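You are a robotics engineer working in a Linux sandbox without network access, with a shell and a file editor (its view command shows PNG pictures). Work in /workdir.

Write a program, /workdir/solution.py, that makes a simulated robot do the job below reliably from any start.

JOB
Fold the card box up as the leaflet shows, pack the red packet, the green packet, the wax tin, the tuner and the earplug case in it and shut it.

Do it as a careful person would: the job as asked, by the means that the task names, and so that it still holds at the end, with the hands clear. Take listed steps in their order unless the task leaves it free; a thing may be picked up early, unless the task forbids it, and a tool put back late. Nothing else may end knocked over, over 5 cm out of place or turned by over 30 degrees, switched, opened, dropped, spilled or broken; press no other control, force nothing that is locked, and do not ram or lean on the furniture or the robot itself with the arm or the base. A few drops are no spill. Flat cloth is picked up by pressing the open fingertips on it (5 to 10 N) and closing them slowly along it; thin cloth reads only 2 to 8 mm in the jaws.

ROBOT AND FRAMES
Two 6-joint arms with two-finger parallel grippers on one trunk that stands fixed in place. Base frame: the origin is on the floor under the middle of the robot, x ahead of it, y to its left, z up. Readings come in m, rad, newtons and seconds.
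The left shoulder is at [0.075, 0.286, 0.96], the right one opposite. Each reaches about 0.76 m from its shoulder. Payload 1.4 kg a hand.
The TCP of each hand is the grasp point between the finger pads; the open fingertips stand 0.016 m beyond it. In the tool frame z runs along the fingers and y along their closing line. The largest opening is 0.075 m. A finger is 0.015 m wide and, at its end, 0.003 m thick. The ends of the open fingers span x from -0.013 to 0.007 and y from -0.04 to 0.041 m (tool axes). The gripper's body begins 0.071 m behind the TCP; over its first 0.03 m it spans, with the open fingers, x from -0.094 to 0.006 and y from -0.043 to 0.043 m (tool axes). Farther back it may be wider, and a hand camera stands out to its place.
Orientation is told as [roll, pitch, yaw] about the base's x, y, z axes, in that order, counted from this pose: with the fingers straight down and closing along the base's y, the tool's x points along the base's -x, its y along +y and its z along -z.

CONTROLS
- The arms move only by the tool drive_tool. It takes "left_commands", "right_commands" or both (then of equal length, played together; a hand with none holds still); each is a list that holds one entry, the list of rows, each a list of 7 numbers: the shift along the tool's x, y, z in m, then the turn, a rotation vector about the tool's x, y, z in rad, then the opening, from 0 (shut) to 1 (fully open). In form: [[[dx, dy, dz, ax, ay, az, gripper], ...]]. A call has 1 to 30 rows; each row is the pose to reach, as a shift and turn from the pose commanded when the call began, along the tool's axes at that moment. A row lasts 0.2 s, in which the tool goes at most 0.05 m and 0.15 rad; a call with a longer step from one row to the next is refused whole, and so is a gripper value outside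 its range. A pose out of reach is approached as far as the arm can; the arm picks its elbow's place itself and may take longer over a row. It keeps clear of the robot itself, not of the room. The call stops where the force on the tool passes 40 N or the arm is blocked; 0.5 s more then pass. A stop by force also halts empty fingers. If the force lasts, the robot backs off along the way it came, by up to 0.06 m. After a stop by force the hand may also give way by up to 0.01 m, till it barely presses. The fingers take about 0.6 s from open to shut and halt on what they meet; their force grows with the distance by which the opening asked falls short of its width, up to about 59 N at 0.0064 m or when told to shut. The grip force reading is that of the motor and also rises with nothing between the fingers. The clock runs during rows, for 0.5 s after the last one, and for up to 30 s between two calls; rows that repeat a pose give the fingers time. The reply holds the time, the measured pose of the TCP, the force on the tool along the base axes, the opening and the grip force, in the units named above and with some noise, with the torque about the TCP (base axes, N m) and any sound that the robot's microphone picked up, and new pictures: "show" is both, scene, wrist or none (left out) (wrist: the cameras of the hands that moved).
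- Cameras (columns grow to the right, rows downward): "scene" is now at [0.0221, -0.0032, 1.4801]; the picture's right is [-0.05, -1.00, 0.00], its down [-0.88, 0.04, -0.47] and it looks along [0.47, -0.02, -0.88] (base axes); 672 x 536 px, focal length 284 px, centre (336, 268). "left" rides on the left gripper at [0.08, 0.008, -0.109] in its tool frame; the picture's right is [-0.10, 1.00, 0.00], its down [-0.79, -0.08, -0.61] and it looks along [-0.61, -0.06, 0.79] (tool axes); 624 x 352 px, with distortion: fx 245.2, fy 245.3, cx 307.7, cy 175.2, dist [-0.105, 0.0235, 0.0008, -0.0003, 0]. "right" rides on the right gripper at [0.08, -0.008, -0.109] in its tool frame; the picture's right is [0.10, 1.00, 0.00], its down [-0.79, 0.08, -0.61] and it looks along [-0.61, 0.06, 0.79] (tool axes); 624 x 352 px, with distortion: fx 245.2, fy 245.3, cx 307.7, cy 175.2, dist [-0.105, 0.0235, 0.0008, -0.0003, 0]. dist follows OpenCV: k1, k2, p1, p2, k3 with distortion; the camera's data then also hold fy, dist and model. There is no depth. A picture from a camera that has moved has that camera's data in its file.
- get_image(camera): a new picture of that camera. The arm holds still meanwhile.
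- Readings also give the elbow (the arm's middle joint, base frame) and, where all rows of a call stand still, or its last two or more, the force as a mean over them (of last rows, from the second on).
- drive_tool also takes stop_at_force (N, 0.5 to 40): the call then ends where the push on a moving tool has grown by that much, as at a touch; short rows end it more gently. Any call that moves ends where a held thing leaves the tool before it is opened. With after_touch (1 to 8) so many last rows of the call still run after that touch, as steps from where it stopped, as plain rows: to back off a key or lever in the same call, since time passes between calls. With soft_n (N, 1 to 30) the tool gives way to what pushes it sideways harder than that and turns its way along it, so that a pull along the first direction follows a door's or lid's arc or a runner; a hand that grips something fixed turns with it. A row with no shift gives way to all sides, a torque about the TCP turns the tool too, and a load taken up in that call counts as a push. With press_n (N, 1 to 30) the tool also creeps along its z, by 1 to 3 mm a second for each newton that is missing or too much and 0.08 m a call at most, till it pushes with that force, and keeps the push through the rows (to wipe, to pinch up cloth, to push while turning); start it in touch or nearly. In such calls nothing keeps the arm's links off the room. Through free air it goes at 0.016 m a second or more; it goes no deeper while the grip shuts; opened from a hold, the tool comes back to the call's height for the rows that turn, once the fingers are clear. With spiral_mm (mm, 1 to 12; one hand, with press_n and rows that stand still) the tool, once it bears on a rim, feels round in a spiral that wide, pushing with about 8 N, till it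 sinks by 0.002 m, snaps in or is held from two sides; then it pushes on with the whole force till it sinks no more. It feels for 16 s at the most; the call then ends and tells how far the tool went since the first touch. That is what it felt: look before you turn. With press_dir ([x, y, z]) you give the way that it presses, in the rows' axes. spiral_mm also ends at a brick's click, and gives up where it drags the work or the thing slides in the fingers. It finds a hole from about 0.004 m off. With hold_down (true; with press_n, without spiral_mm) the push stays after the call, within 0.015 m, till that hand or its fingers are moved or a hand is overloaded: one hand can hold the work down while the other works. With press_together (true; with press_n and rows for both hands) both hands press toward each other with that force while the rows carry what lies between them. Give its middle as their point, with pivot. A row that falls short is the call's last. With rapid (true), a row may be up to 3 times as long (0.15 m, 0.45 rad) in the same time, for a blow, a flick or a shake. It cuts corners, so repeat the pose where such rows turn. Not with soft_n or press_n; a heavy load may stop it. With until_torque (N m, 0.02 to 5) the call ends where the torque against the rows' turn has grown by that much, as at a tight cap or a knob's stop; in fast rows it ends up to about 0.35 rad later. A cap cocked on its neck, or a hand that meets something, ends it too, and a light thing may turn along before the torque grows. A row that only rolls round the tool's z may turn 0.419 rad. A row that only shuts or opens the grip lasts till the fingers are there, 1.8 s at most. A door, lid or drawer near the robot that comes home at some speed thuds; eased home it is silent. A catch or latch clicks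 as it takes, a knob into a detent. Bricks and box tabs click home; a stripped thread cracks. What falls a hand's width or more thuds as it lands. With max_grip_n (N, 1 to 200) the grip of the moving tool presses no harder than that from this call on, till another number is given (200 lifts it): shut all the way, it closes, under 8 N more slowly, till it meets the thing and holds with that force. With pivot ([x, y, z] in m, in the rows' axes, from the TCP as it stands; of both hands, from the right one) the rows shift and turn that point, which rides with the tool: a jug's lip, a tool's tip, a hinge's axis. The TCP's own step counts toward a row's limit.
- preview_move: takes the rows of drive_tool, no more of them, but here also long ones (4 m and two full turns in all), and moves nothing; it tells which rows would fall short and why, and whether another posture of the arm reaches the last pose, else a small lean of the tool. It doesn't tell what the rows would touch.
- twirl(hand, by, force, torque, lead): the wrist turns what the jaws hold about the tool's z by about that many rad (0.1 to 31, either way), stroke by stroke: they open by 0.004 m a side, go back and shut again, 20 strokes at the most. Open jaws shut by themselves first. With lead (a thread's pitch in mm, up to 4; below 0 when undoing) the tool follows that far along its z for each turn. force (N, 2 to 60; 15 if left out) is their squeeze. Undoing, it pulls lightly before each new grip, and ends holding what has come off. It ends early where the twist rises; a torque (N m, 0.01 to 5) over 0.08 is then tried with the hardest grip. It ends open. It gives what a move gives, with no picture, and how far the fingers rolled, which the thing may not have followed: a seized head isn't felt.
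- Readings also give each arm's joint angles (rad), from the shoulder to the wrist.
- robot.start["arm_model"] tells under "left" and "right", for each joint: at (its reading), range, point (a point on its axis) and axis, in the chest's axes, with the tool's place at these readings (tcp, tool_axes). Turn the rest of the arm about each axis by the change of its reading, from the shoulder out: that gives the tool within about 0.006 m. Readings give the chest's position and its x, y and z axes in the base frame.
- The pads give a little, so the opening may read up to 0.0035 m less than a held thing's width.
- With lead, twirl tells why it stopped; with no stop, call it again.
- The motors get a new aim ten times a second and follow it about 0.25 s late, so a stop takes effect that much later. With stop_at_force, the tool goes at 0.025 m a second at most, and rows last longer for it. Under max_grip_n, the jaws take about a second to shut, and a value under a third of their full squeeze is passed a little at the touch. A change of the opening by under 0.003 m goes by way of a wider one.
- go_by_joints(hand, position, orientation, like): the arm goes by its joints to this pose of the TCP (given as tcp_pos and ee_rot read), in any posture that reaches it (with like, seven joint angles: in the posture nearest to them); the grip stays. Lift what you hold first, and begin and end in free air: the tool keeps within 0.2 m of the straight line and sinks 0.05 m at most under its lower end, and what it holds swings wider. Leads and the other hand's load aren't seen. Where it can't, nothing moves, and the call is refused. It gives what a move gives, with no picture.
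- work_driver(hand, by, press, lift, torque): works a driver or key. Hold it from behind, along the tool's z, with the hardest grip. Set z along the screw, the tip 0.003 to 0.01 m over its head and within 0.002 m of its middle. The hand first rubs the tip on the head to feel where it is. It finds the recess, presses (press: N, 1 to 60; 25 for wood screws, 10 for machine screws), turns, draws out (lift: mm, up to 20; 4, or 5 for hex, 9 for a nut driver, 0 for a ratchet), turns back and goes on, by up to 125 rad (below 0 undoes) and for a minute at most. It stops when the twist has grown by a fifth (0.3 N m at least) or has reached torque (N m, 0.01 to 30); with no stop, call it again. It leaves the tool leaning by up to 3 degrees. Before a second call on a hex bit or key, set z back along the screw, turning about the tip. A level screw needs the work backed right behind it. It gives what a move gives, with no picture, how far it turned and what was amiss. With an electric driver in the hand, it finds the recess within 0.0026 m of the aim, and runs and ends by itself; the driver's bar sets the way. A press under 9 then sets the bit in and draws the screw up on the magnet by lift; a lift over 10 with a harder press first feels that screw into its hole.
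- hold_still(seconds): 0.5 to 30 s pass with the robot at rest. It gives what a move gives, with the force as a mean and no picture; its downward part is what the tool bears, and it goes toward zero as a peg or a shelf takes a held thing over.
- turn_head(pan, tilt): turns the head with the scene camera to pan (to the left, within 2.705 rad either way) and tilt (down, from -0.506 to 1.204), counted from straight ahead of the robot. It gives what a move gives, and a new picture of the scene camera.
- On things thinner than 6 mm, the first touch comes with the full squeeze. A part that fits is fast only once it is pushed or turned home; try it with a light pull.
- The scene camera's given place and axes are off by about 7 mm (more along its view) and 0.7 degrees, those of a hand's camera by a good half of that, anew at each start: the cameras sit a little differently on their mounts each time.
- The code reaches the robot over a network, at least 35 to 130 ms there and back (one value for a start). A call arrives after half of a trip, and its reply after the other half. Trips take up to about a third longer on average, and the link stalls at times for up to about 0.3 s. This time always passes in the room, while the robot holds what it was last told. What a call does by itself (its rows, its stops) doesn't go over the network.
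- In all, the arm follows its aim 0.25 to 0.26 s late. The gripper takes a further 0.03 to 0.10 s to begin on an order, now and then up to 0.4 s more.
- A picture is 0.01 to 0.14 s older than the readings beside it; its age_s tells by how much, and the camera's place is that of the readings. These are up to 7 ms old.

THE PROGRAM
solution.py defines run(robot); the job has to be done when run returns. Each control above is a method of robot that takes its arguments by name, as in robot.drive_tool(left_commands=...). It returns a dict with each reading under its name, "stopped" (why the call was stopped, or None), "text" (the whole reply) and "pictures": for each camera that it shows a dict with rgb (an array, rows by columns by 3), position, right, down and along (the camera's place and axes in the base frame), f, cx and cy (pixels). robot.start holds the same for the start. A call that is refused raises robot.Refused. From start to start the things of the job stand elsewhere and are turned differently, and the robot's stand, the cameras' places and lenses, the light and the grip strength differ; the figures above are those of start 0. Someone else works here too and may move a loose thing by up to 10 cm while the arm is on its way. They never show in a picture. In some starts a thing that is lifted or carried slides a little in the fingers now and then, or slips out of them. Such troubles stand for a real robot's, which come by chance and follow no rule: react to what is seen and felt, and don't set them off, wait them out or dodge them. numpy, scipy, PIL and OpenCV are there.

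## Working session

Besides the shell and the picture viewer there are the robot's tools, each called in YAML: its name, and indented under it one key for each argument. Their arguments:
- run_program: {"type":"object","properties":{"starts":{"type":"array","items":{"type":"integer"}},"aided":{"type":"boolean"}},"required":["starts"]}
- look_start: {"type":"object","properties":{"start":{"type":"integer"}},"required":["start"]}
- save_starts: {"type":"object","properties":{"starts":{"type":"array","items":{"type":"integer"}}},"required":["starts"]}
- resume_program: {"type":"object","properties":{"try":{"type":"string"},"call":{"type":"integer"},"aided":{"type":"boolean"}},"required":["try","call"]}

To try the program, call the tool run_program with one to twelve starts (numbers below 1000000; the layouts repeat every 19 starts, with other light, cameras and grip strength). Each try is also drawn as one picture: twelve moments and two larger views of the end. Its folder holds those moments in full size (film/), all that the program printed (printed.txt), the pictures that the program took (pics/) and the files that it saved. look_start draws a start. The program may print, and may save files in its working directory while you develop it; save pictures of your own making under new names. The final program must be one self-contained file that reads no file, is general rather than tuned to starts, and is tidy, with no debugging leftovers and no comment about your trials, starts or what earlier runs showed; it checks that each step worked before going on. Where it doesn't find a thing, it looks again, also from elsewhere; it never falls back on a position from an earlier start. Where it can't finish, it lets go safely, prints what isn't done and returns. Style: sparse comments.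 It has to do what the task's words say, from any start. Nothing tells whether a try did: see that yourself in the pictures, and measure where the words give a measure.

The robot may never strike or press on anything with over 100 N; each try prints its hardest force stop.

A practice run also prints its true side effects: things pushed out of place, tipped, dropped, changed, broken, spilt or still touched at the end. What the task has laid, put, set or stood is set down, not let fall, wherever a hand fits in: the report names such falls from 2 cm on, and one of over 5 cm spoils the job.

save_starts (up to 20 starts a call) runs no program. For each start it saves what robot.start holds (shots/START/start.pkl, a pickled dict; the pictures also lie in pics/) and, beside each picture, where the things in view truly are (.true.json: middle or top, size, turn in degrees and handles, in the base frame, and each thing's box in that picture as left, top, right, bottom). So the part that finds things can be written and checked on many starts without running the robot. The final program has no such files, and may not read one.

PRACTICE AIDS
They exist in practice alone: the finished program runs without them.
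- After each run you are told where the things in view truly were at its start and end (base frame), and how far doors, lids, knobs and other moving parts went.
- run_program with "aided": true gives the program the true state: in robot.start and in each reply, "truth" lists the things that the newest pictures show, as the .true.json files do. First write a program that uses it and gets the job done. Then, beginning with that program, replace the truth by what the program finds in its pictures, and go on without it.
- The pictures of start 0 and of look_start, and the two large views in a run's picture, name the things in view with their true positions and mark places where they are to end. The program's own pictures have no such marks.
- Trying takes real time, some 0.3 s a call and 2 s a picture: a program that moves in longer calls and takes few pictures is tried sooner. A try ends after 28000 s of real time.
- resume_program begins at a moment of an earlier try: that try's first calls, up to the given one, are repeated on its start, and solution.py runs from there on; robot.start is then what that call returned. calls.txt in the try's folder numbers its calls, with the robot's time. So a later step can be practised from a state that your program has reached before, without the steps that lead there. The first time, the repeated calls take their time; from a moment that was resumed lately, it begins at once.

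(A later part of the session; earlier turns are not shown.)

```bash
cd /workdir && ls && wc -l src/*.py && cat solution.py dev.py exp.py
```

```text
L.sh
M.sh
S.sh
T.sh
__pycache__
cal.pkl
cal8a.pkl
cal8b.pkl
col.py
dev.py
dry.py
exp.py
exp_cal.py
fit.py
kin.py
lib.py
lk.py
mont.py
old
pics
probe.pkl
probe2.pkl
runs
shots
solution.py
src
start0
stub.py
t10.py
t11.py
t12.py
t13.py
t14.py
t15.py
t16.py
t17.py
t18.py
t19.py
t2.py
t20.py
t21.py
t3.py
t7.py
t8.py
t9.py
view
vis.py
  188 src/p1_arm.py
  169 src/p2_motion.py
  131 src/p3_box.py
  216 src/p4_vision.py
   66 src/p4b_track.py
   91 src/p5_moves.py
   86 src/p5b_push.py
  466 src/p6_job.py
  151 src/p7_goods.py
   94 src/p8_main.py
 1658 total
import sys, time
sys.path.insert(0,'/workdir')
import dev, exp
def run(robot):
    spy=dev.Spy(robot)
    try: exp.main(spy)
    except Exception as e: dev.note('ERR',dev.trace(e),repr(e))
    dev.note('END',spy.n,'calls',round(time.time()-dev.T0),'s wall',round(time.process_time()),'s cpu')
"""dev harness: loads src/*.py into one namespace, with logging"""
import glob, pickle, os, time, traceback
os.environ.setdefault('OPENBLAS_NUM_THREADS','1')
import numpy as np
np.set_printoptions(suppress=True,precision=1,linewidth=250)
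_log=None; T0=time.time()
def note(*a):
    global _log
    a=[round(float(x),2) if isinstance(x,(float,np.floating)) else x for x in a]
    if os.getcwd()=='/workdir': print(*a); return
    if _log is None: _log=open('log.txt','w')
    print(*a,file=_log,flush=True)
for f in sorted(glob.glob('/workdir/src/p*.py')): exec(compile(open(f).read(),f,'exec'))
SHORT={'left wing':'lw','right wing':'rw','right front ear':'rfe','left front ear':'lfe','right back ear':'rbe','left back ear':'lbe','right side':'rs','left side':'ls'}
MINE={'wall top':'top','inner wall':'inner','front wall':'front','back wall':'back','lid flap':'flap','left lid wing':'left wing','right lid wing':'right wing'}
class Spy:
    """wraps the robot: counts calls and keeps the truth"""
    gauge=None; zt=(0,0)
    def __init__(s,robot):
        s.robot=robot; s.start=robot.start; s.Refused=robot.Refused; s.n=0; s.hist=[]; s.true={}; s.seen={}; s.shown={}; s.things={}; s.take(robot.start)
    def take(s,r):
        for t in r.get('truth',[]):
            s.things[t['name']]=t
            if t['name']=='card box': s.true.update(x=t['centre'][0],y=t['centre'][1],yaw=t['yaw']); s.zt=(t['centre'][2]*1e3-721.5,t['tilt'])
            elif 'now' in t: n=t['name'][9:]; n=MINE.get(n,n); s.true[n]=t['now']; s.seen[n]=s.n
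    def news(s):
        o=[]; d=dict(s.true)
        if 'x' in d: d.update(x=d['x']*1e3,y=d['y']*1e3,z=s.zt[0],tilt=s.zt[1])
        for k,v in d.items():
            if abs(v-s.shown.get(k,0))>(6 if k in 'xy' else 2.1): s.shown[k]=v; o.append(f"{SHORT.get(k,k)}={v:.0f}")
        return ' '.join(o)
    def setgauge(s,box): s.gauge=(vec(s.true['x'],s.true['y'],0),vec(box['x'],box['y'],0),box['yaw']-s.true['yaw'])
    def box(s):
        b=Box(**s.true)
        if s.gauge is None: return b
        a,c,d=s.gauge;p=c+rz(d)@(vec(b['x'],b['y'],0)-a)
        return b.changed(dict(x=p[0],y=p[1],yaw=b['yaw']+d))
    def __getattr__(s,k):
        def f(**kw):
            s.n+=1; r=getattr(s.robot,k)(**kw); s.take(r); return r
        return f
JOB=[]; MODE=['true']; _tr=None
_drive=Hands.drive
def drive(s,rows,options):
    global _tr
    try: return _drive(s,rows,options)
    finally:
        if MODE[0]!='dry' and JOB and JOB[0].box:
            r=s.reply; b=JOB[0].box; Y=rz(b['yaw']); o=[]; f=lambda v,k: ','.join(f'{x:.{k}f}' for x in v)
            extra=[l[:160] for l in r['text'].split('\n') if l and not l.startswith(('left_','right_','t:','chest','head','left joints','right joints','stops so'))]
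            for h in rows:
                p,R=s.pose(h); o.append(f"{h[0]}({f((p+R[:,2]*FINGERTIP-b.at(0,0,0))@Y*1e3,0)}) e({f((p-s.aim(h)[0])@Y*1e3,0)}) F({f(r[h+'_wrist_force']@Y,0)}) g{s.gap(h)*1e3:.1f}/{s.squeeze(h):.0f}")
            _tr=_tr or [open('trace.txt','w'),{}]; old=s.robot.shown; s.robot.shown=_tr[1]
            print(s.robot.n,where()[-1],*o,s.robot.news(),*extra,file=_tr[0],flush=True); s.robot.shown=old
Hands.drive=drive
def trace(e): return [f'{f.name}:{f.lineno}' for f in traceback.extract_tb(e.__traceback__) if f.filename[-12:-10]!='p2' and '/src/' in f.filename][-3:]
def where(): return [f'{f.name}:{f.lineno}' for f in traceback.extract_stack() if any(k in f.filename for k in('p4_','p6','p7','p8','exp'))]
def mark(J,what):
    if MODE[0]=='dry': return
    R=J.robot
    if R.gauge is None and 'x' in R.true: R.setgauge(J.box)
    pickle.dump(({k:v for k,v in J.hands.__dict__.items() if k not in('robot','reply')},{k:v for k,v in J.__dict__.items() if k not in('robot','hands')},(R.true,R.gauge,R.things)),open(f'state{R.n}.pkl','wb'))
    note(f'@{R.n}',what.replace('folding the ',''))
def begin(robot,run=None,n=0):
    if run: robot.start={**robot.start,'pictures':pickle.load(open('/workdir/shots/0/start.pkl','rb'))['pictures']}
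    J=Job(robot); JOB[:]=[J]
    if run:
        h,j,(true,robot.gauge,things)=pickle.load(open(glob.glob(f'/workdir/runs/{run}')[0]+f'/state{n}.pkl','rb'))
        J.hands.__dict__.update(h); J.__dict__.update(j); robot.true={**true,**robot.true}; robot.things={**things,**robot.things}; robot.n=n; robot.news()
        if MODE[0]=='dry': robot.robot.at={h:(*J.hands.sent[h],J.hands.opening[h]) for h in J.hands.sent}; J.hands.reply=robot.robot.reply()
    return J
_look=Bench.look; _watch=Bench.watch
def watch(s):
    views=_watch(s)
    if MODE[0]!='dry':
        R=s.robot
        pickle.dump(dict(views=[dict(png=cv2.imencode('.png',s.hands.shots[k]['rgb'])[1],meta={a:b for a,b in s.hands.shots[k].items() if a!='rgb'},eye=v.eye,axes=v.axes,hidden=np.packbits(v.hidden>0)) for k,v in zip(('scene','right','left'),views)],
            prior=LOOK[0],changes=LOOK[1],true=R.box().state if R.true else None,fresh=[k for k,n in R.seen.items() if n>R.n-4],things=R.things,gauge=R.gauge),open(f'look{R.n:03d}.pkl','wb'))
    LOOK[2:]=[views]; return views
Bench.watch=watch; LOOK=[None,None]
_picture=Hands.picture
def picture(s,name):
    v=Hands.last=_picture(s,name); Hands.shots[name]=s.reply['pictures'][name]; return v
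Hands.picture=picture; Hands.shots={}
def look(s,changes=None,**k):
    R=s.robot; LOOK[:]=[s.box.state,changes]; old=s.box
    if MODE[0]=='dry':
        s.watch(); s.expect(changes or {})
        if s.box['front']>50: s.hands.clicks=2
        return
    if MODE[0]=='eye': _look(s,changes,**k)
    else:
        views=s.watch(); R.true.update({k:v for k,v in (changes or {}).items() if R.seen.get(k,0)<R.n-6})
        s.box=refine(views[:1],R.box(),{'x':.01,'y':.01,'yaw':3},(4,3,2))
    if R.true:
        t=R.box(); d={k:(s.box[k]-t[k])*(1e3 if k in 'xy' else 1) for k in t.state if k in PLACE or R.seen.get(k,0)>R.n-4}
        note('  >',R.news(),*[f'!{SHORT.get(k,k)}{v:+.0f}' for k,v in d.items() if abs(v)>(2.5 if k in PLACE else 5)],*[f'?{SHORT.get(k,k)}{s.box[k]:.0f}' for k in changes or {} if k not in d])
    else: note('  >',*[f"{SHORT.get(k,k)}={v*(1e3 if k in 'xy' else 1):.0f}" for k,v in s.box.state.items() if abs(v-old[k])>(.008 if k in 'xy' else 4)])
Bench.look=look
Thing.score=[]; _seek=Job.seek
def seek(s,camera,things,reach):
    if MODE[0]=='dry': return things if camera!='scene' else [Thing(t.name,s.box.at(*GOODS[t.name][1],0) if t.name in DONE else (.45+.05*i,-.3+.07*(i%2)),85) for i,t in enumerate(things)]
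    found=_seek(s,camera,things,reach); R=s.robot; v=Hands.last; k=camera
    pickle.dump(dict(views=[dict(png=cv2.imencode('.png',s.hands.shots[k]['rgb'])[1],meta={a:b for a,b in s.hands.shots[k].items() if a!='rgb'},eye=v.eye,axes=v.axes,hidden=np.packbits(v.hidden>0))],camera=k,asked=things,found=found,reach=reach,grey=s.grey[k],box=s.box.state,things=R.things),open(f'seek{R.n:03d}.pkl','wb'))
    return found
Job.seek=seek; DONE=set(); _pack=Job.pack
def pack(s,name):
    DONE.add(name); _pack(s,name); R=s.robot; t=s.goods[name]
    if MODE[0]!='dry':
        note('  seen',t and ((t.place-s.box.at(0,0,0))@rz(s.box['yaw']))[:2]*1e3,t and t.score,*(['true',((vec(*R.things[name]['centre'])-vec(R.true['x'],R.true['y'],.732))@rz(R.true['yaw']))*1e3,R.things[name].get('yaw',0)-R.true['yaw']] if name in R.things else []))
Job.pack=pack
class Fake:
    class Refused(Exception): pass
    def __init__(s):
        s.at={h:(vec(.3,y,.9),DOWN,.075) for h,y in(('left',.4),('right',-.4))}; s.start=s.reply(); s.rows=0; s.arms={h:Arm(h) for h in s.at}
        s.start['pictures']=pickle.load(open('/workdir/shots/0/start.pkl','rb'))['pictures']; s.held=.002
    def reply(s):
        r={'text':'','stopped':None}
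        for h,(p,R,g) in s.at.items(): r.update({h+'_tcp_pos':p-getattr(s,'lag',0)*(h=='right'),h+'_ee_rot':Rotation.from_matrix(R@DOWN).as_euler('xyz'),h+'_finger_gap':.05 if abs(g-.02)<1e-6 else g if g>1e-6 else s.held,h+'_gripper_force':0,h+'_wrist_force':np.zeros(3)})
        return r
    def drive_tool(s,**k):
        rows={h:k.get(h+'_commands',[[]])[0] for h in s.at}; at0=dict(s.at); m=(1,); near=(1,)
        for i in range(max(map(len,rows.values()))):
            s.rows+=1
            for h,(p,R,g) in at0.items():
                if rows[h]:
                    r=rows[h][i]; s.at[h]=(p+R@r[:3],R@rotv(r[3:6]),r[6]*.075)
                    if s.at[h][0][2]>.728: m=min(m,(round(s.arms[h].room(*s.at[h]),3),h,i))
            a,b=(s.arms[h].spheres(*s.at[h]) for h in s.at); d=(np.linalg.norm(a[:,None,:3]-b[None,:,:3],axis=2)-a[:,None,3]-b[None,:,3]); near=min(near,(round(d.min(),3),*map(int,np.unravel_index(d.argmin(),d.shape)),i))
        if 'swing(rest + 2' in ''.join(traceback.format_stack()): s.lag=rz(JOB[0].box['yaw'])@vec(0,.03,.04)
        else: s.lag=0
        if m[0]<.002: print('ROOM',*m,where()[-2:])
        if near[0]<.02: print('NEAR',*near,where()[-2:])
        return s.reply()
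    def hold_still(s,**k): return s.reply()
    def go_by_joints(s,**k): return s.reply()
from dev import *
MODE[0]='eye'
def dry(robot):
    J=begin(robot); J.box=Box(.37,.17,-97); J.clutter=Clutter.__new__(Clutter); J.clutter.distance=np.ones((200,260))
    J.fold_up(); J.box=J.box.changed(dict(x=.36,y=.17,yaw=-20)); J.seat_front(); J.seat_front(); J.box=J.box.changed(dict(x=.33,y=.15,yaw=-5)); J.find_goods()
    for n in GOODS: robot.robot.held=GOODS[n][0][1]/1e3; J.pack(n)
    J.fill(); J.close()
def main(robot):
    J=begin(robot,*FROM)
    if not FROM: J.prepare()
    J.fold_up(); J.fill(); J.close()
FROM=()
```

```bash
cd /workdir && cat src/p7_goods.py src/p8_main.py
```

```text
# length and width of each thing to pack, and its place in the box (mm)
GOODS = {'red packet': ((56, 40), (-40, 30)), 'green packet': ((50, 34), (36, 32)), 'wax tin': ((44, 44), (2, -28)),
         'tuner': ((48, 30), (54, -27)), 'earplug case': ((40, 40), (-53, -30))}
TALL, FOOT = 0.019, TABLE + 0.004


class Thing:
    """One of the goods, lying flat."""

    def __init__(self, name, place, yaw, score=0.0):
        self.name, self.place, self.yaw, self.score = name, vec(*place[:2], FOOT), yaw, score
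        self.size, self.round = vec(*GOODS[name][0]) / 1000, name == 'wax tin'

    def outline(self, height=TALL):
        a = np.linspace(0, 2 * np.pi, 32, endpoint=False)
        ring = np.c_[np.cos(a), np.sin(a)]
        ring /= np.linalg.norm(ring, 2 if self.round else 10, axis=1, keepdims=True)
        return self.place + height * UP + (ring * self.size / 2) @ rz(self.yaw)[:, :2].T

    def grip(self, heading, lean, gap):
        R = rz(heading) @ ry(-lean) @ DOWN
        return self.place + (0.0045 + 0.0001 * lean) * UP - FINGERTIP * R[:, 2], R, gap

    def lies_in(self, box, slack):
        x, y, _ = ((self.outline() - box.at(0, 2, 0)) @ rz(box['yaw'])).T
        return np.abs(x).max() < 0.084 + slack and np.abs(y).max() < 0.067 + slack


def table_colour(view):
    grid = np.mgrid[0.3:0.7:0.01, -0.5:0.5:0.01, TABLE:TABLE + 1].reshape(3, -1).T
    pixels = view.project(grid)
    return np.median(sample(view.rgb, pixels)[view.sees(pixels)], 0)


def likeness(view, grey, name):
    """How much of a thing's colour each pixel has, and the levels that may part it from its surroundings."""
    r, g, b = np.moveaxis(np.log((view.rgb + 10) / (grey + 10)), 2, 0)
    return {'red packet': (r - g - np.maximum(0, g - b), (0.05, 0.2, 0.35)),
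            'green packet': (g - r + np.minimum(0.15, g - b), (0.1, 0.2, 0.35)),
            'wax tin': (g - b - np.maximum(0, np.abs(r - g - 0.12) - 0.08), (0.3, 0.45, 0.6)),
            'tuner': (-np.maximum(r, b) - np.maximum(0, r - b), np.arange(0.25, 1.1, 0.1)),
            'earplug case': (np.minimum(r, b) - np.abs(r - g), (-0.3, -0.15, 0, 0.15, 0.3))}[name]


def find_tray(view):
    low = vec(0.2, -0.6)
    blue = cv2.blur(view.plan(np.where(view.hidden > 0, -0.1, -view.brown), low, (0.8, 0.3), 0.01, TABLE), (15, 15))
    return low + 0.01 * vec(*cv2.minMaxLoc(blue)[3][::-1])


def stencils(eye, thing, step, half):
    """Weights for a plan view: for the thing's colour, against that colour round it, and for its edges."""
    masks = np.zeros((2, 2 * half + 1, 2 * half + 1), np.float32)
    for mask, heights in zip(masks, ([TALL], [TALL, 0])):
        rays = np.vstack([thing.outline(height) for height in heights]) - eye
        corners = (eye + rays * (FOOT + TALL - eye[2]) / rays[:, 2:] - thing.place)[:, 1::-1]
        cv2.fillConvexPoly(mask, cv2.convexHull(np.int32((corners / step + half) * 16)), 1, shift=4)
    ring = cv2.dilate(masks[1], np.ones((13, 13))) - masks[1]
    v, u = np.gradient(cv2.GaussianBlur(masks.sum(0), (0, 0), 0.9))
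    slope = np.hypot(u, v) + 1e-9
    if thing.name == 'tuner':
        # Its display may glare, so its rim and sides count most.
        masks[0] = masks[P[2]] - P[1] * (cv2.distanceTransform(np.uint8(masks[0]), cv2.DIST_L2, 3) * step > 0.005)
    return masks[0] / masks[0].sum() - 1.5 * ring / ring.sum(), np.dstack([u * u - v * v, 2 * u * v]) / slope[..., None] / slope.sum()


def match_thing(view, colour, levels, thing, reach, step, turn, by_edges):
    """For each place within reach of a thing: that place, how well the thing fits there, and at which yaw."""
    half, yaws, scores = int(0.066 / step), np.arange(0, 1 if thing.round else 180, turn), []
    low = thing.place[:2] - reach - half * step
    plan, shade = (view.plan(image, low, 2 * thing.place[:2] - low, step, FOOT + TALL) for image in (colour, view.shade))
    field = edge_field(shade) * np.isfinite(plan)[..., None]
    plans = [np.float32(np.nan_to_num(np.clip(0.5 + 6 * (plan - level), 0, 1), nan=0.4)) for level in levels]
    for yaw in yaws:
        area, edges = stencils(view.eye, Thing(thing.name, thing.place, yaw), step, half)
        scores.append(np.max([cv2.matchTemplate(plan, area, cv2.TM_CCORR) for plan in plans], 0)
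                      + by_edges * cv2.matchTemplate(field, edges, cv2.TM_CCORR))
    return low + step * (np.moveaxis(np.indices(scores[0].shape), 0, -1) + half), np.max(scores, 0), yaws[np.argmax(scores, 0)]


def find_thing(view, grey, thing, reach, likely):
    """Seek a thing by colour and shape within reach of its place, first of all near the likely spots."""
    colour, levels = likeness(view, grey, thing.name)
    colour[view.hidden > 0] = colour[[0, -1]] = colour[:, [0, -1]] = np.nan
    places, scores, _ = match_thing(view, colour, levels, thing, reach, 0.003, 20, P[0])
    handicap = np.interp(np.min([np.linalg.norm(places - spot[:2], axis=2) for spot in likely], 0), (0.09, 0.35), (0, 0.35))
    scores, found = scores - handicap, []
    while len(found) < 4 and scores.max() > 0.3:
        rough = np.unravel_index(scores.argmax(), scores.shape)
        near, fits, yaws = match_thing(view, colour, levels, Thing(thing.name, places[rough], 0), 0.026, 0.001, 4, 2)
        fine = np.unravel_index(fits.argmax(), fits.shape)
        found.append(Thing(thing.name, near[fine], yaws[fine], fits[fine] - handicap[rough]))
        scores[(np.linalg.norm(places - places[rough], axis=2) < 0.035) | (scores < scores[rough] - 0.35)] = 0
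    return max((thing for thing in found if thing.score > 0.6), key=lambda thing: thing.score, default=None)


def clearance(arm, pose, tops):
    """How far a hand that comes down to a pose stays from things with these top edges."""
    p, R, gap = pose
    fingers = np.array([[x, s * (gap / 2 + 0.003 + 0.2 * up), FINGERTIP - up] for up in np.arange(0, 0.062, 0.005)
                        for x in np.linspace(0.006, -0.007 - 0.85 * up, 4) for s in (1, -1)])
    parts = np.vstack([np.c_[fingers @ R.T + p, np.zeros(len(fingers))], arm.spheres(*pose)[[2, 4, 6, 9, 11, 13, 17]]])
    off = parts[:, None, :3] - tops
    off[..., 2] = np.maximum(0, off[..., 2])
    return (np.linalg.norm(off, axis=2).min(1) - parts[:, 3]).min()


def box_tops(box):
    frames = ((box.frame(name), e[:, :3]) for name, e in EDGES.items())
    points = np.vstack([points @ R.T + p for (p, R), points in frames])
    return points[points[:, 2] > TABLE + 0.025]


def carrying_path(arm, box, thing, goal, pick, put):
    """Hand poses from one grip to the other, low over the table and just over the box's walls."""
    ends = [vec(*at.place[:2], wrap(heading - arm.bearing(at.place)), lean) for at, (heading, lean) in ((thing, pick), (goal, put))]
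    path = []
    for t in np.linspace(0, 1, 13):
        x, y, turn, lean = ends[0] + t * (ends[1] - ends[0])
        at = Thing(thing.name, (x + max(0, 0.38 - x) * np.sin(np.pi * t) * min(1, abs(ends[1][1] - ends[0][1]) / 0.2), y), 0)
        outside = (np.abs((at.place - box.at(0, 0, 0)) @ rz(box['yaw']))[:2] - [0.093, 0.073]).max()
        path.append(raised(at.grip(arm.bearing(at.place) + turn, lean, 0), np.interp(outside, (0.06, 0.1), (0.057, 0.034))))
    return path


def plan_packing(arm, box, thing, others):
    """Choose how to take a thing and put it in its place: the grip, the carrying path and the pose to let go in."""
    goal = Thing(thing.name, box.at(*GOODS[thing.name][1], 0), box['yaw'])
    tops = np.vstack([box_tops(box), *(other.outline() for other in others)])

    @functools.cache
    def merit(at, turn, lean, gap):
        pose = at.grip(at.yaw + turn, lean, gap)
        ease = min(arm.ease(pose), arm.ease(raised(pose, 0.05)))
        return ease if ease < 0 else min(ease, clearance(arm, pose, tops) / 0.005)
    options = []
    for turn, to, lean, less in itertools.product(range(0, 360, 30 if thing.round else 90), (0, 90), range(0, 51, 5), range(0, 21, 5)):
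        width = thing.size[int(turn % 180 == 0)]
        if less <= lean:
            merits = merit(thing, turn, lean, width + 0.016), merit(goal, to, lean - less, width + 0.007)
            options.append((min(merits) + 0.2 * max(merits) - 0.003 * lean - 0.02 * less - 30 * (width - thing.size[1]) - 0.3 * (to == 0),
                            width, (thing.yaw + turn, lean), (goal.yaw + to, lean - less)))
    for score, width, pick, put in sorted(options, reverse=True)[:40]:
        path = [thing.grip(*pick, width + 0.016), *carrying_path(arm, box, thing, goal, pick, put), goal.grip(*put, width + 0.007)]
        if min(map(arm.ease, path)) > 0:
            PLAN[:] = [round(float(score), 2), float(width), *np.round([wrap(pick[0] - arm.bearing(thing.place)), pick[1], *put]).tolist()]  #DEV
            return path[0], path[1:-1], path[-1]
    raise Trouble(f'the {thing.name} is out of reach')
P=[.7,.8,1]


class Job(Folder):
    """The whole job: folding, packing and shutting."""

    def __init__(self, robot):
        super().__init__(robot)
        self.goods, self.grey, self.taken, self.packed = {}, {}, set(), set()

    def prepare(self):
        self.find_flat()
        self.learn_arm('left')
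        self.lay_blank()
        self.learn_arm('right')

    def seek(self, camera, things, reach):
        view = self.hands.picture(camera)
        if camera not in self.grey:
            self.grey[camera] = table_colour(view)
        likely = find_tray(view) if camera == 'scene' else things[0].place
        return [find_thing(view, self.grey[camera], thing, reach, [likely] + [self.box.place] * (thing.name in self.taken))
                for thing in things]

    def sighted(self, name, thing):
        if thing and name in self.taken and thing.lies_in(self.box, 0.02 * (name in self.packed)):
            self.packed.add(name)
        elif thing:
            self.packed.discard(name)
        if thing or name not in self.packed:
            self.goods[name] = thing

    def find_goods(self):
        """Find the goods with the head's camera; the right hand's camera looks round for any that it misses."""
        self.hands.park('right', aside=True)
        for name, thing in zip(GOODS, self.seek('scene', [Thing(name, (0.48, -0.12), 0) for name in GOODS], vec(0.28, 0.42))):
            self.sighted(name, thing)
        for place in (self.box.at(0, -30, 0), (0.45, -0.08), (0.52, -0.3), (0.35, -0.2)):
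            missing = [Thing(name, place, 0) for name in GOODS if not self.goods[name]]
            if missing:
                note('missing', [thing.name for thing in missing])
                with contextlib.suppress(Trouble):
                    self.hands.travel('right', raised(missing[0].grip(self.right.bearing(place), 25, OPENING), 0.12), 0.14, wait=2)
                    for thing in filter(None, self.seek('right', missing, 0.17)):
                        self.sighted(thing.name, thing)

    def pack(self, name):
        """Take one thing with the right hand, after a close look at it, and set it down in the box."""
        hands, thing = self.hands, self.goods[name]
        others = [other for other in self.goods.values() if other not in (None, thing)]
        for _ in range(5):
            if thing is None:
                raise Trouble('it is not to be seen')
            grip, path, put = plan_packing(self.right, self.box, thing, others)
            note(' ', name[:5], thing.score, thing.place[:2] * 1e3, thing.yaw, PLAN)
            above, (p, R, _) = opened(raised(grip, 0.055), OPENING), hands.aim('right')
            if np.linalg.norm(above[0] - p) < 0.025 and np.linalg.norm(rotvec(R.T @ above[1])) < 0.6:
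                break
            hands.travel('right', above, wait=2)
            thing, = self.seek('right', [thing], 0.12)
        else:
            raise Trouble('it does not stay in one place')
        hands.go('right', raised(grip, 0.05))
        hands.settle('right', raised(grip, 0.02), 0.002)
        shut = opened(hands.settle('right', grip, 0.002), 0)
        hands.go('right', shut, max_grip_n=25, wait=6)
        note('  grip', hands.gap('right') * 1e3, hands.squeeze('right'), (hands.pose('right')[0] - grip[0]) * 1e3)
        if abs(hands.gap('right') - grip[2] + 0.017) > 0.005:
            raise Trouble('it is not between the fingers')
        self.taken.add(name)
        hands.settle('right', path[0], 0.004, carrying=True)
        hands.go('right', *path[1:], speed=0.07, wait=1, carrying=True)
        hands.settle('right', opened(raised(put, 0.021), 0), 0.002, carrying=True)
        down = hands.settle('right', opened(raised(put, -0.001), 0), 0.003, carrying=True)
        note('  put', hands.gap('right') * 1e3, (hands.pose('right')[0] - put[0]) * 1e3)
        hands.go('right', opened(down, put[2]), wait=4)
        hands.go('right', raised(put, 0.02), raised(put, 0.06), speed=0.08)
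        hands.go('right', opened(raised(put, 0.06), OPENING), wait=2)
        self.sighted(name, *self.seek('right', [Thing(name, put[0], 0)], 0.05))
        note('  left at', self.goods[name] and (self.goods[name].place - self.box.at(0, 0, 0)) @ rz(self.box['yaw']) * 1e3, self.goods[name] and self.goods[name].score)
        self.look({})
        self.find_goods()

    def recover(self):
        super().recover()
        if self.goods and not self.working:
            self.find_goods()

    def fill(self):
        self.find_goods()
        for name in [*GOODS] * 2:
            self.achieve(f'packing the {name}', [], lambda: name in self.packed, lambda: self.pack(name))

    def close(self):
        self.achieve('shutting the lid', ['back', 'lid', 'flap'], lambda: self.box['back'] + self.box['lid'] > 174, self.shut, 4)
```

```bash
cd /workdir && cat src/p6_job.py
```

```text
SETTING = 25
SIDES = {-1: 'left', 1: 'right'}
LOCKED = {'front': 89.5, 'top': 82, 'inner': 97, **{name: 89.5 for name in PANELS if name.endswith(('side', 'front ear'))}}


class Bench:
    """The hands, what is known of the box, and the moves that all folds share."""

    def __init__(self, robot):
        self.robot, self.hands = robot, Hands(robot)
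        self.box = self.clutter = None
        self.working, self.further = [], collections.Counter()

    @property
    def left(self):
        return self.hands.arms['left']

    @property
    def right(self):
        return self.hands.arms['right']

    def achieve(self, what, creases, done, action, tries=8):
        """Repeat an action until its result is seen."""
        self.working = creases
        for _ in range(tries):
            if done():
                return
            mark(self, what)
            try:
                action()
            except Trouble as trouble:
                note('TROUBLE', str(trouble)[:70], trace(trouble))
                print(f'{what}: {trouble}')
                self.recover()
        if not done():
            raise Failure(what)

    def recover(self):
        self.hands.withdraw()
        self.look()

    def expect(self, changes):
        self.box = self.box.changed(changes)

    def watch(self):
        for h in ('right', 'left'):
            self.hands.park(h)
        return [self.hands.picture(name) for name in ('scene', 'right', 'left')]

    def look(self, changes=None):
        """See how the box lies now; changes are the angles that the last move should have left."""
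        fixed = LOCKED if self.hands.clicks else {}
        unsure = [name for name in (self.working if changes is None else changes) if name not in fixed]
        guess = self.box.changed({**(changes or {}), **fixed})
        loose = [name for name in PANELS if guess[name] > 35 and name not in (*unsure, *fixed, 'back', 'lid')]
        seen = track(self.watch(), guess, unsure, loose)
        self.box = seen.changed({name: (seen[name] + guess[name]) / 2 for name in unsure
                                 if abs(seen[name] - guess[name]) < 7 and name not in ('back', 'lid')})

    def find_flat(self):
        """Find the flat blank with the head's camera; tells how far it has moved."""
        hands, before = self.hands, self.box
        for h in sorted(hands.arms, key=lambda h: -abs(hands.pose(h)[0][1])):
            hands.park(h, aside=True)
        for pan in (0.1, 0.4, -0.3):
            if hands.head is None:
                self.robot.turn_head(pan=pan, tilt=1.1)
                hands.hold(1)
            view = hands.picture('scene')
            box, score = find_outline(view, Box(0.4, 0.2, 0), range(-180, 180, 3))
            if score > 0.45:
                break
        else:
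            raise Failure('finding the blank')
        self.box = refine([view], box, {'x': 0.02, 'y': 0.02, 'yaw': 5}, (6, 4, 3, 2))
        if hands.head is None and align_camera(view, self.box, 0.007, 0.012, (4, 3, 2)) is not None:
            hands.head = view.eye, view.axes
        self.clutter = Clutter(view, self.box)
        note('flat', score, self.box.place * [1e3, 1e3, 1], off_first_station(self.left, self.box.place))
        return np.inf if before is None else np.linalg.norm(self.box.at(0, 200, 0) - before.at(0, 200, 0))

    def learn_arm(self, h):
        for _ in range(3):
            try:
                calibrate(self.hands, h, self.box)
                good = True
            except Trouble as trouble:
                note('TROUBLE', trouble)
                good = False
            if self.find_flat() < 0.003 and good:
                return
            self.hands.arms[h].error = Arm.PRIOR.copy()
        raise Failure(f'gauging the {h} arm')

    def push_blank(self):
        """Push the flat blank by an edge, with the fingertips sliding lightly on the table."""
        path = []
        for tip in plan_push(self.left, self.box, self.clutter):
            lean = np.interp(np.linalg.norm((tip - self.left.root)[:2]), (0.43, 0.57), (0, 36))
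            R = rz(self.left.bearing(tip)) @ ry(-lean) @ DOWN
            path.append(self.left.pushing((tip - R @ [0.005, 0, FINGERTIP], R, 0.001), -3 * UP, tip))
        self.hands.travel('left', raised(path[0], 0.025))
        self.hands.go('left', path[0], *path, speed=0.05, wait=2)
        self.hands.go('left', raised(path[-1], 0.04), speed=0.08)

    def lay_blank(self):
        for _ in range(12):
            if off_first_station(self.left, self.box.place) < 1:
                return
            try:
                self.push_blank()
            except Trouble:
                self.hands.withdraw()
            self.find_flat()
        raise Failure('pushing the blank into reach')

    def crease(self, name, spot, length=0.0):
        return Crease(self.left, self.box, name, spot, length)

    def lift_flap(self, crease, to=55, spare=0.005):
        """One fingertip pins the card by the crease while the other hooks the flap's edge and lifts it."""
        hands, above = self.hands, crease.pinch(0, 0, 0.005)
        hands.travel('left', raised(crease.pinch(0, 0, spare), 0.008), 0.1)
        hands.settle('left', raised(above, 0.005))
        hands.go('left', crease.pinch(0, 4, 0.005), crease.pinch(0, 4), crease.pinch(0, 4), crease.pinch(0, 21), speed=0.04)
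        hands.go('left', opened(crease.pinch(0, 21), 0.02), max_grip_n=12, wait=3)
        for angle in swing(10, to):
            hands.go('left', opened(crease.pinch(angle, min(21, 29 - angle / 4)), 0.02), turn=0.3)
            if hands.gap('left') < crease.length - 0.01:
                break
        note(' lift', angle, round(hands.gap('left') * 1e3))
        hands.go('left', crease.pinch(angle - 5, 0, 0.007), raised(crease.pinch(angle / 2, 0, 0.007), 0.07))

    def grasp(self, *path):
        self.hands.go('left', *path, speed=0.06, max_grip_n=200, wait=4)
        if not 0.0008 < self.hands.gap('left') < 0.0055:
            raise Trouble('the card is not between the fingers')

    def take_flap(self, crease, rest):
        """Get the pads on both faces of a raised flap; returns its angle and the fingertips' radius."""
        hands, angle = self.hands, max(rest, 36)
        edge = crease.place + crease.length * crease.ray(rest)
        overlap = min(crease.length - 0.014, 0.028, (edge[2] - TABLE - 0.008) / np.sin(np.radians(angle)))
        mouth = edge + crease.ray(angle + 90) * (0.008 if rest < 36 else 0)
        hands.travel('left', crease.hand(mouth + 0.02 * crease.ray(angle) + 0.03 * UP, max(angle, 50), 0.026), 0.1)
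        hands.go('left', crease.hand(mouth + 0.015 * crease.ray(angle), angle, 0.026),
                 off_table(crease.hand(mouth - 0.004 * crease.ray(angle), angle, 0.026)),
                 off_table(crease.hand(mouth - overlap * crease.ray(angle), angle, 0.022)), speed=0.06)
        self.grasp(*[off_table(crease.grip(angle, crease.length - overlap, gap)) for gap in (0.016, 0.008, 0)])
        return angle, crease.length - overlap

    def let_go(self, h, gap=0.025):
        pose = opened(self.hands.aim(h), gap)
        self.hands.go(h, pose, pose, pose, backed(pose, 0.04))

    def fold_flap(self, name, spot, length, to, most, slant=0):
        """Raise a flap, or bend a raised one so far over that it springs back to where it should stand."""
        crease = self.crease(name, spot, length)
        crease.slant = max(crease.slant, slant)
        if length * np.sin(np.radians(self.box[name])) < 0.0135:
            self.lift_flap(crease)
            return self.look({name: 23 + self.box[name] / 2})
        start, radius = self.take_flap(crease, self.box[name])
        deep = length - radius > 0.018
        end = min(most, to + self.further[name]) if deep else 85
        self.hands.go('left', *[crease.grip(a, radius) for a in swing(start, end)], wait=2)
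        if deep:
            self.further[name] += 4
            for _ in range(self.further[name] // 4):
                self.hands.hold(SETTING)
        note(' bent', self.robot.true.get(name))
        self.hands.go('left', *[crease.grip(a, radius) for a in swing(end, sprung(end) + (10 if deep else 2))])
        self.let_go('left')
        self.look({name: sprung(end) + 9.5 * deep})

    def slide_box(self, *places):
        """Take the box by a standing side and slide it."""
        box, grips = self.box, []
        for (y, slant), s, flip in itertools.product(((0, 0), (25, 0), (50, 0), (45, 18), (45, -18)), SIDES, (1, -1)):
            name = f'{SIDES[s]} side'
            if box[name] > 55 and (y < 30 or box[f'{SIDES[s]} back ear'] < 20):
                crease, angle = self.crease(name, (91.5 * s, y), 0.045), min(box[name] + 1, 90)
                crease.flip = flip
                grips.append(crease.hand(crease.place + 0.02 * crease.ray(angle), angle, 0, slant))
        if not grips:
            raise Trouble('no side stands to take the box by')
        grip = max(grips, key=lambda g: min(map(self.left.ease, [g, backed(g, 0.04), *carried(g, box, places), *carried(backed(g, 0.04), box, places)])))
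        self.hands.travel('left', opened(backed(grip, 0.04), 0.03), 0.1)
        self.grasp(opened(grip, 0.03), grip)
        self.hands.go('left', grip, *self.left.as_far_as(carried(grip, box, places)), speed=0.12, turn=0.5, wait=1)
        p, R = self.hands.pose('left')
        turn = R @ grip[1].T
        self.expect(dict(zip(PLACE, (*(p + turn @ (box.at(0, 0, 0) - grip[0]))[:2], wrap(box['yaw'] + np.degrees(rotvec(turn)[2]))))))
        self.let_go('left')
        self.look({})

    def bring(self, place, within=0.02):
        """Slide the box to a place, round the other things, unless it lies there."""
        for _ in range(4):
            here = self.box.place
            way = place - here
            if np.linalg.norm(way[:2]) < within and abs(way[2]) < 350 * within:
                return
            goal = here + way / np.ceil(abs(way[2]) / 135 + 1e-6)

            def cost(aside):
                places = np.vstack([np.linspace(end, (here + goal) / 2 + aside, 6) for end in (here, goal)])
                return self.clutter.crowding(places, self.box.rim()).sum() + np.linalg.norm(aside) + (places[-1, 0] < 0.3)
            aside = min((vec(x, y, 0) for x in (0, -0.04) for y in (0, -0.04, 0.04) if abs(way[2]) > 40 or x == y == 0), key=cost)
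            self.slide_box((here + goal) / 2 + aside, goal)

    def near_arm(self, x, y, yaw):
        """A place for the box, following the left arm's own offset."""
        return vec(max(x + self.left.error[6], TABLE_FROM + 0.02), y + self.left.error[7], yaw)

    def pin(self, h, y, press):
        """Shut fingertips pin the card, leaning toward their own arm."""
        crease = Crease(self.hands.arms[h], self.box, *(('back', (-15, y)) if h == 'left' else ('front', (10, y))), 0)
        pose = crease.hand(crease.place + 0.003 * UP, 48, 0, 0)
        self.hands.travel(h, raised(pose, 0.02), 0.1)
        self.hands.go(h, pose, crease.arm.pushing(pose, -press * UP, crease.place), speed=0.08)
        return pose


class Folder(Bench):
    """The folds of the leaflet."""

    def fold_side(self, s):
        name = f'{SIDES[s]} side'
        if s > 0:
            self.bring(station(self.left, (91.5, 20), -22, 0.31, -90), 0.035)
        elif self.box[name] < 12 and off_first_station(self.left, self.box.place) > 1.25:
            self.lay_blank()
        self.fold_flap(name, (91.5 * s, 20), 0.045, 140, 143)

    def swing_ear(self, side, end):
        """One fingertip pins the flat wall while the other swings the ear in."""
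        self.bring(self.near_arm(0.315, 0.17, -68) if end > 0 else self.near_arm(0.35, 0.19, 10))
        box, hands, name = self.box, self.hands, f"{SIDES[side]} {'back' if end > 0 else 'front'} ear"
        pin = box.at(35 * side, 92 if end > 0 else -108, 3)

        def compass(angle, press):
            foot = pin - 0.0001 * press * UP
            span = box.at((91.5 - 40 * np.sin(np.radians(angle))) * side, (68.5 + 40 * np.cos(np.radians(angle))) * end, 3) - pin
            span += np.interp(angle, (70, 105), (0.14, 0.45)) * np.linalg.norm(span) * UP
            closing = unit(span)
            pose = tip_pose(foot + span / 2, unit(closing * closing[2] - UP), -side * end * closing, np.linalg.norm(span))
            return self.left.pushing(pose, -press * UP, foot)
        arc = swing(0, (140 if end > 0 else 120) + min(self.further[name], 8))
        hands.travel('left', raised(compass(-26, 0), 0.05), 0.1)
        hands.go('left', raised(compass(-26, 0), 0.008), speed=0.08, max_grip_n=200)
        hands.go('left', compass(-26, 16), *[compass(a, 16) for a in arc], speed=0.05, turn=0.5, wait=2)
        self.further[name] += 4
        hands.hold(SETTING)
        note(' swung', self.robot.true.get(name))
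        hands.go('left', *[compass(a, 16) for a in swing(arc[-1], 48)], compass(48, 0), raised(compass(48, 0), 0.07), speed=0.1)
        self.look({name: 93 if end > 0 else 76})

    def curl_front(self):
        """Bend the crease at the top of the front wall while that wall is pinned flat."""
        self.bring(station(self.left, (-22, -116.5), -20, 0.3, 8))
        hands = self.hands
        if self.box['top'] + self.box['inner'] < 13:
            self.lift_flap(self.crease('top', (-22, -116.5), 0.0495))
            self.expect({'inner': 5})
            return self.look({'top': 14})
        crease = Crease(self.right, self.box, 'top', (50, -116.5), 0.0495)
        crease.flip = 1

        def curling(angle, push, radius=0.03):
            tip = crease.place + radius * crease.ray(angle) + 0.002 * crease.ray(angle - 90)
            return self.right.pushing(crease.hand(tip + 0.01 * crease.ray(130), 40, 0.02, -5), push * crease.ray(angle + 95), tip)
        held = self.pin('left', -104, 20)
        hands.travel('right', backed(curling(8, 0, 0.055), 0.05), 0.1)
        hands.go('right', curling(8, 0, 0.055), max_grip_n=30)
        hands.go('right', curling(12, 1, 0.04), curling(25, 3), curling(40, 6), *[curling(a, 7) for a in range(55, 131, 15)], speed=0.05, wait=2)
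        hands.hold(10)
        note(' curled', self.robot.true.get('top'), self.robot.true.get('inner'))
        hands.go('right', curling(100, 2), curling(70, 0), backed(curling(60, 0), 0.04))
        hands.go('left', held, backed(held, 0.06))
        self.expect({'inner': 10})
        self.look({'top': 66})

    def hold_side(self, side, press):
        """The left hand grips a side, sets it upright and holds the box down by it."""
        crease = self.crease(f'{SIDES[side]} side', (91.5 * side, 58), 0.045)
        start, upright = (crease.hand(crease.place + 0.024 * crease.ray(a), a, 0, 25 * side * crease.flip) for a in (80, 92))
        self.hands.travel('left', opened(backed(start, 0.04), 0.03), 0.1)
        self.hands.go('left', opened(start, 0.03), start, max_grip_n=200, wait=3)
        self.hands.go('left', self.left.pushing(upright, -press * UP - crease.way, upright[0]), speed=0.08)
        return upright

    def seat_front(self):
        """Press on the standing double wall until its tabs drop into their slots, squeezing it again if need be."""
        hands, crease = self.hands, self.crease('front', (0, -68))

        def over(height, gap, turn=0):
            return crease.place + (height + FINGERTIP) * UP, rz(self.box['yaw'] + turn) @ DOWN, gap
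        if self.further['front']:
            hands.travel('left', over(0.06, 0.04), 0.1)
            hands.go('left', over(0.008, 0.04), speed=0.06, max_grip_n=200)
            hands.go('left', over(0.008, 0), wait=6)
            hands.go('left', *[over(0.008, 0.04)] * 4, over(0.06, 0.04))
        self.further['front'] += 1
        ridge = over(0.046, 0.07, -90)
        hands.travel('left', raised(ridge, 0.02), 0.1)
        hands.go('left', ridge, self.left.pushing(ridge, -18 * UP, ridge[0]), speed=0.04, wait=4)
        hands.go('left', ridge, raised(ridge, 0.04), speed=0.08)
        self.look()

    def roll_front(self):
        """Raise the front wall, roll the inner wall over the ears and squeeze its tabs home."""
        if self.box['front'] > 72:
            return self.seat_front()
        if self.box['front'] < 13:
            self.bring(station(self.left, (-22, -116.5), -20, 0.3, 8), 0.05)
            self.lift_flap(self.crease('front', (-18, -71.5), 0.047), spare=0.02)
            return self.look({'front': 22})
        self.bring(self.near_arm(0.36, 0.16, -20), 0.015)
        hands, crease = self.hands, Crease(self.right, self.box, 'front', (30, -71.5), 0.045)
        crease.flip, rest = 1, max(22, self.box['front'])

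        def raising(front, push):
            tip = crease.place + np.interp(rest, (22, 35), (0.038, 0.033)) * crease.ray(front) + 0.002 * crease.ray(front - 90)
            return self.right.pushing(crease.hand(tip + 0.035 * crease.ray(130), 40, 0.07, -5), push * crease.ray(front + 95), tip)

        def rolling(top, inner, angle):
            tip, across = on_inner_wall(crease, 90, top, inner, 0.031, CARD / 2), crease.ray(angle - 90)
            gap = (CARD / 2 - (tip - crease.place) @ crease.way) / (across @ crease.way)
            return crease.hand(tip + gap / 2 * across, angle, gap, -18)

        def astride(height, width, gap, slant=-18):
            return crease.hand(crease.place + height * UP - (width - CARD) / 2 * crease.way, 88, gap, slant)

        def lean(pose, push, press, **options):
            hands.go('right', self.right.pushing(pose, -push * crease.way - press * UP, pose[0]), speed=0.06, **options)
        held = self.pin('left', 35, 18)
        hands.travel('right', backed(raising(rest - 10, 0), 0.06), 0.1)
        hands.go('right', raising(rest - 10, 0), max_grip_n=200)
        hands.go('right', *[raising(a, np.interp(a - rest, (2, 18, 66), (2.5, 5, 7.8))) for a in swing(rest + 2, 88, 16)], speed=0.06)
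        if np.linalg.norm(hands.pose('right')[0] - raising(88, 0)[0]) > 0.028:
            raise Trouble('the finger slid off the front wall')
        lean(rolling(65, 12, 50), 7, 2)
        lean(rolling(80, 15, 58), 6, 6)
        hands.go('left', held)
        hands.go('left', self.hold_side(-1, 0))
        self.let_go('left')
        held = self.hold_side(1, 8)
        note(' held', self.robot.news())
        lean(rolling(90, 30, 76), 2, 4)
        lean(rolling(90, 60, 88), 2, 4)
        lean(astride(0.006, 0.034, 0.034), 2, 4, wait=3)
        lean(astride(0.006, 0.034, 0.034), 2, 0)
        lean(astride(0.006, 0.012, 0), 1, 0, wait=5)
        for slant in (-8, -22, -8, -18):
            lean(astride(0.007, 0.01, 0, slant), 1, 0)
        note(' squeezed', hands.gap('right') * 1e3, self.robot.news())
        lean(astride(0.007, 0.01, 0), 1, 0, max_grip_n=10, wait=5)
        hands.move({'right': [astride(0.007, 0.01, 0)], 'left': [held]})
        self.let_go('left')
        self.let_go('right', 0.04)
        self.look({'front': 88, 'top': 72, 'inner': 105})

    def fold_tuck(self):
        self.bring(station(self.left, (-20, 249.5), 12, 0.29, 0), 0.03)
        self.fold_flap('flap', (-20, 249.5), 0.0375, 120, 128)

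    def fold_wing(self, s):
        self.bring(station(self.left, (86.5 * s, 195), *((2, 0.3) if s > 0 else (-20, 0.32)), 90), 0.03)
        self.fold_flap(f'{SIDES[s]} wing', (86.5 * s, 203), 0.038, 151, 153, 14)

    def lid_spot(self, hinge, back, lid, radius):
        return hinge.place + 0.045 * hinge.ray(back) + radius * hinge.ray(back + lid) + CARD / 2 * hinge.ray(back + lid - 90)

    def tipping(self, back, lid, push, radius=0.115, gap=0.0):
        """A left fingertip on the outside of the lid."""
        hinge = self.crease('back', (-10, 71.5))
        tip = self.lid_spot(hinge, back, lid, radius)
        return self.left.pushing(hinge.hand(tip + gap / 2 * hinge.ray(-50), 40, gap, 10), push * hinge.ray(back + lid + 100), tip)

    def stand_lid(self):
        """Reach behind the open lid and push it upright."""
        back, lid = self.box['back'], self.box['lid']
        self.hands.travel('left', self.tipping(back, lid - 9, 0, 0.17), 0.2)
        self.hands.go('left', self.tipping(back, lid - 9, 0),
                      *[self.tipping(a, lid, 1.2) for a in swing(back, 91)], speed=0.1)

    def raise_back(self):
        """Lift the lid by its flap, or push it on until the back wall stands."""
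        self.bring(self.near_arm(0.33, 0.15, -5), 0.025)
        hands, start, flap = self.hands, self.box['back'], self.box['flap']
        crease = self.crease('back', (-20, 71.5))

        def grip(back, gap=0.0):
            return crease.hand(crease.place + 0.178 * crease.ray(back) + 0.016 * crease.ray(back + flap), back + flap, gap, 0)
        held = self.pin('right', 0, 9)
        if start < 15:
            hands.travel('left', backed(grip(start, 0.03), 0.04), 0.1)
            self.grasp(grip(start, 0.03), grip(start))
            arc = self.left.as_far_as(map(grip, swing(30, 64, 4)))
            hands.go('left', *map(grip, swing(start, 30)), *arc, wait=2)
            hands.hold(SETTING)
            hands.go('left', *arc[::-1], grip(30))
            self.let_go('left')
        else:
            self.stand_lid()
            hands.go('left', self.tipping(92, 10, 1.5), wait=2)
            hands.hold(SETTING)
            note(' up', self.robot.true.get('back'), self.robot.true.get('lid'))
            hands.go('left', *[self.tipping(a, 0, 0) for a in swing(92, 40)], self.tipping(40, 0, 0, 0.18), speed=0.1)
        hands.go('right', held, backed(held, 0.09))
        self.look({'back': 22 if start < 15 else 46})

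    def shut(self):
        """The left hand folds the lid down and backs the box while the right pushes the flap in."""
        hands, rest, start = self.hands, self.box['flap'], min(self.box['lid'], 35)
        hinge, wall = self.crease('back', (-10, 71.5)), Crease(self.right, self.box, 'front', (-10, -71.5), 0)

        def on_lid(lid, push, backing=0):
            tip = self.lid_spot(hinge, 90, lid, 0.062)
            span = hinge.place + 0.004 * hinge.way + 0.0355 * UP - tip
            pose = hinge.hand(tip + span / 2, 90 + np.degrees(np.arcsin(unit(span)[2])), np.linalg.norm(span), 10)
            return self.left.pushing(pose, push * hinge.ray(lid + 180) - backing * hinge.way, tip)

        def on_flap(lid, flap, push):
            total = 90 + lid + flap
            tip = hinge.place + 0.045 * UP + 0.133 * hinge.ray(90 + lid) + 0.023 * hinge.ray(total) + 0.003 * hinge.ray(total - 90)
            return self.right.pushing(wall.hand(tip, 42, 0, 0), push * hinge.ray(total + 90), tip)
        stop = wall.hand(wall.place + 0.034 * UP + 0.004 * wall.way, 42, 0, 0)
        hands.travel('right', backed(stop, 0.03), 0.1)
        hands.go('right', stop)
        self.stand_lid()
        hands.move({'left': [self.tipping(90, start + (35 - start) * t, 1 + 2 * t, 0.115 - 0.053 * t, 0.07 * t) for t in np.linspace(0, 1, 5)]
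                    + [on_lid(a, 3) for a in swing(43, 63)],
                    'right': [self.right.pushing(stop, -1.5 * wall.way, stop[0])]}, speed=0.08)
        hands.go('right', backed(stop, 0.04), raised(backed(stop, 0.04), 0.05), on_flap(63, rest - 35, 0))
        hands.go('right', on_flap(63, rest - 5, 0))
        for flap in (85, 100, 118):
            push = max(0, flap - rest) / 9
            hands.move({'left': [on_lid(63, 3, 0.7 * push)], 'right': [on_flap(63, flap, push)]}, speed=0.06)
        note(' pushed', self.robot.news())
        for lid in (70, 79):
            hands.move({'left': [on_lid(lid, 6, 0.7 * push)], 'right': [on_flap(lid, 118, push)]}, speed=0.04)
        hands.move({'left': [on_lid(80, 5)], 'right': [on_flap(79, 100, 0), backed(on_flap(77, 90, 0), 0.06)]}, speed=0.08)
        hands.go('left', on_lid(90, 10), speed=0.05, wait=3)
        hands.hold(SETTING)
        hands.go('left', on_lid(90, 0), backed(opened(on_lid(90, 0), OPENING), 0.12), speed=0.06)
        self.look({'back': 88, 'lid': 92, 'flap': 87})

    def fold_up(self):
        def fold(name, least, action, *arguments):
            self.achieve(f'folding the {name}', [name], lambda: self.box[name] > least, lambda: action(*arguments))
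        for s in SIDES:
            fold(f'{SIDES[s]} side', 75, self.fold_side, s)
        for s in (1, -1):
            fold(f'{SIDES[s]} front ear', 63, self.swing_ear, s, -1)
        self.achieve('bending the top of the front wall', ['top'], lambda: self.box['top'] + self.box['inner'] > 58, self.curl_front)
        self.achieve('locking the front wall', ['front', 'top', 'inner'], lambda: self.hands.clicks, self.roll_front)
        fold('flap', 58, self.fold_tuck)
        for s in (1, -1):
            fold(f'{SIDES[s]} wing', 83.5, self.fold_wing, s)
        for s in (1, -1):
            fold(f'{SIDES[s]} back ear', 87, self.swing_ear, s, 1)
        fold('back', 35, self.raise_back)
```

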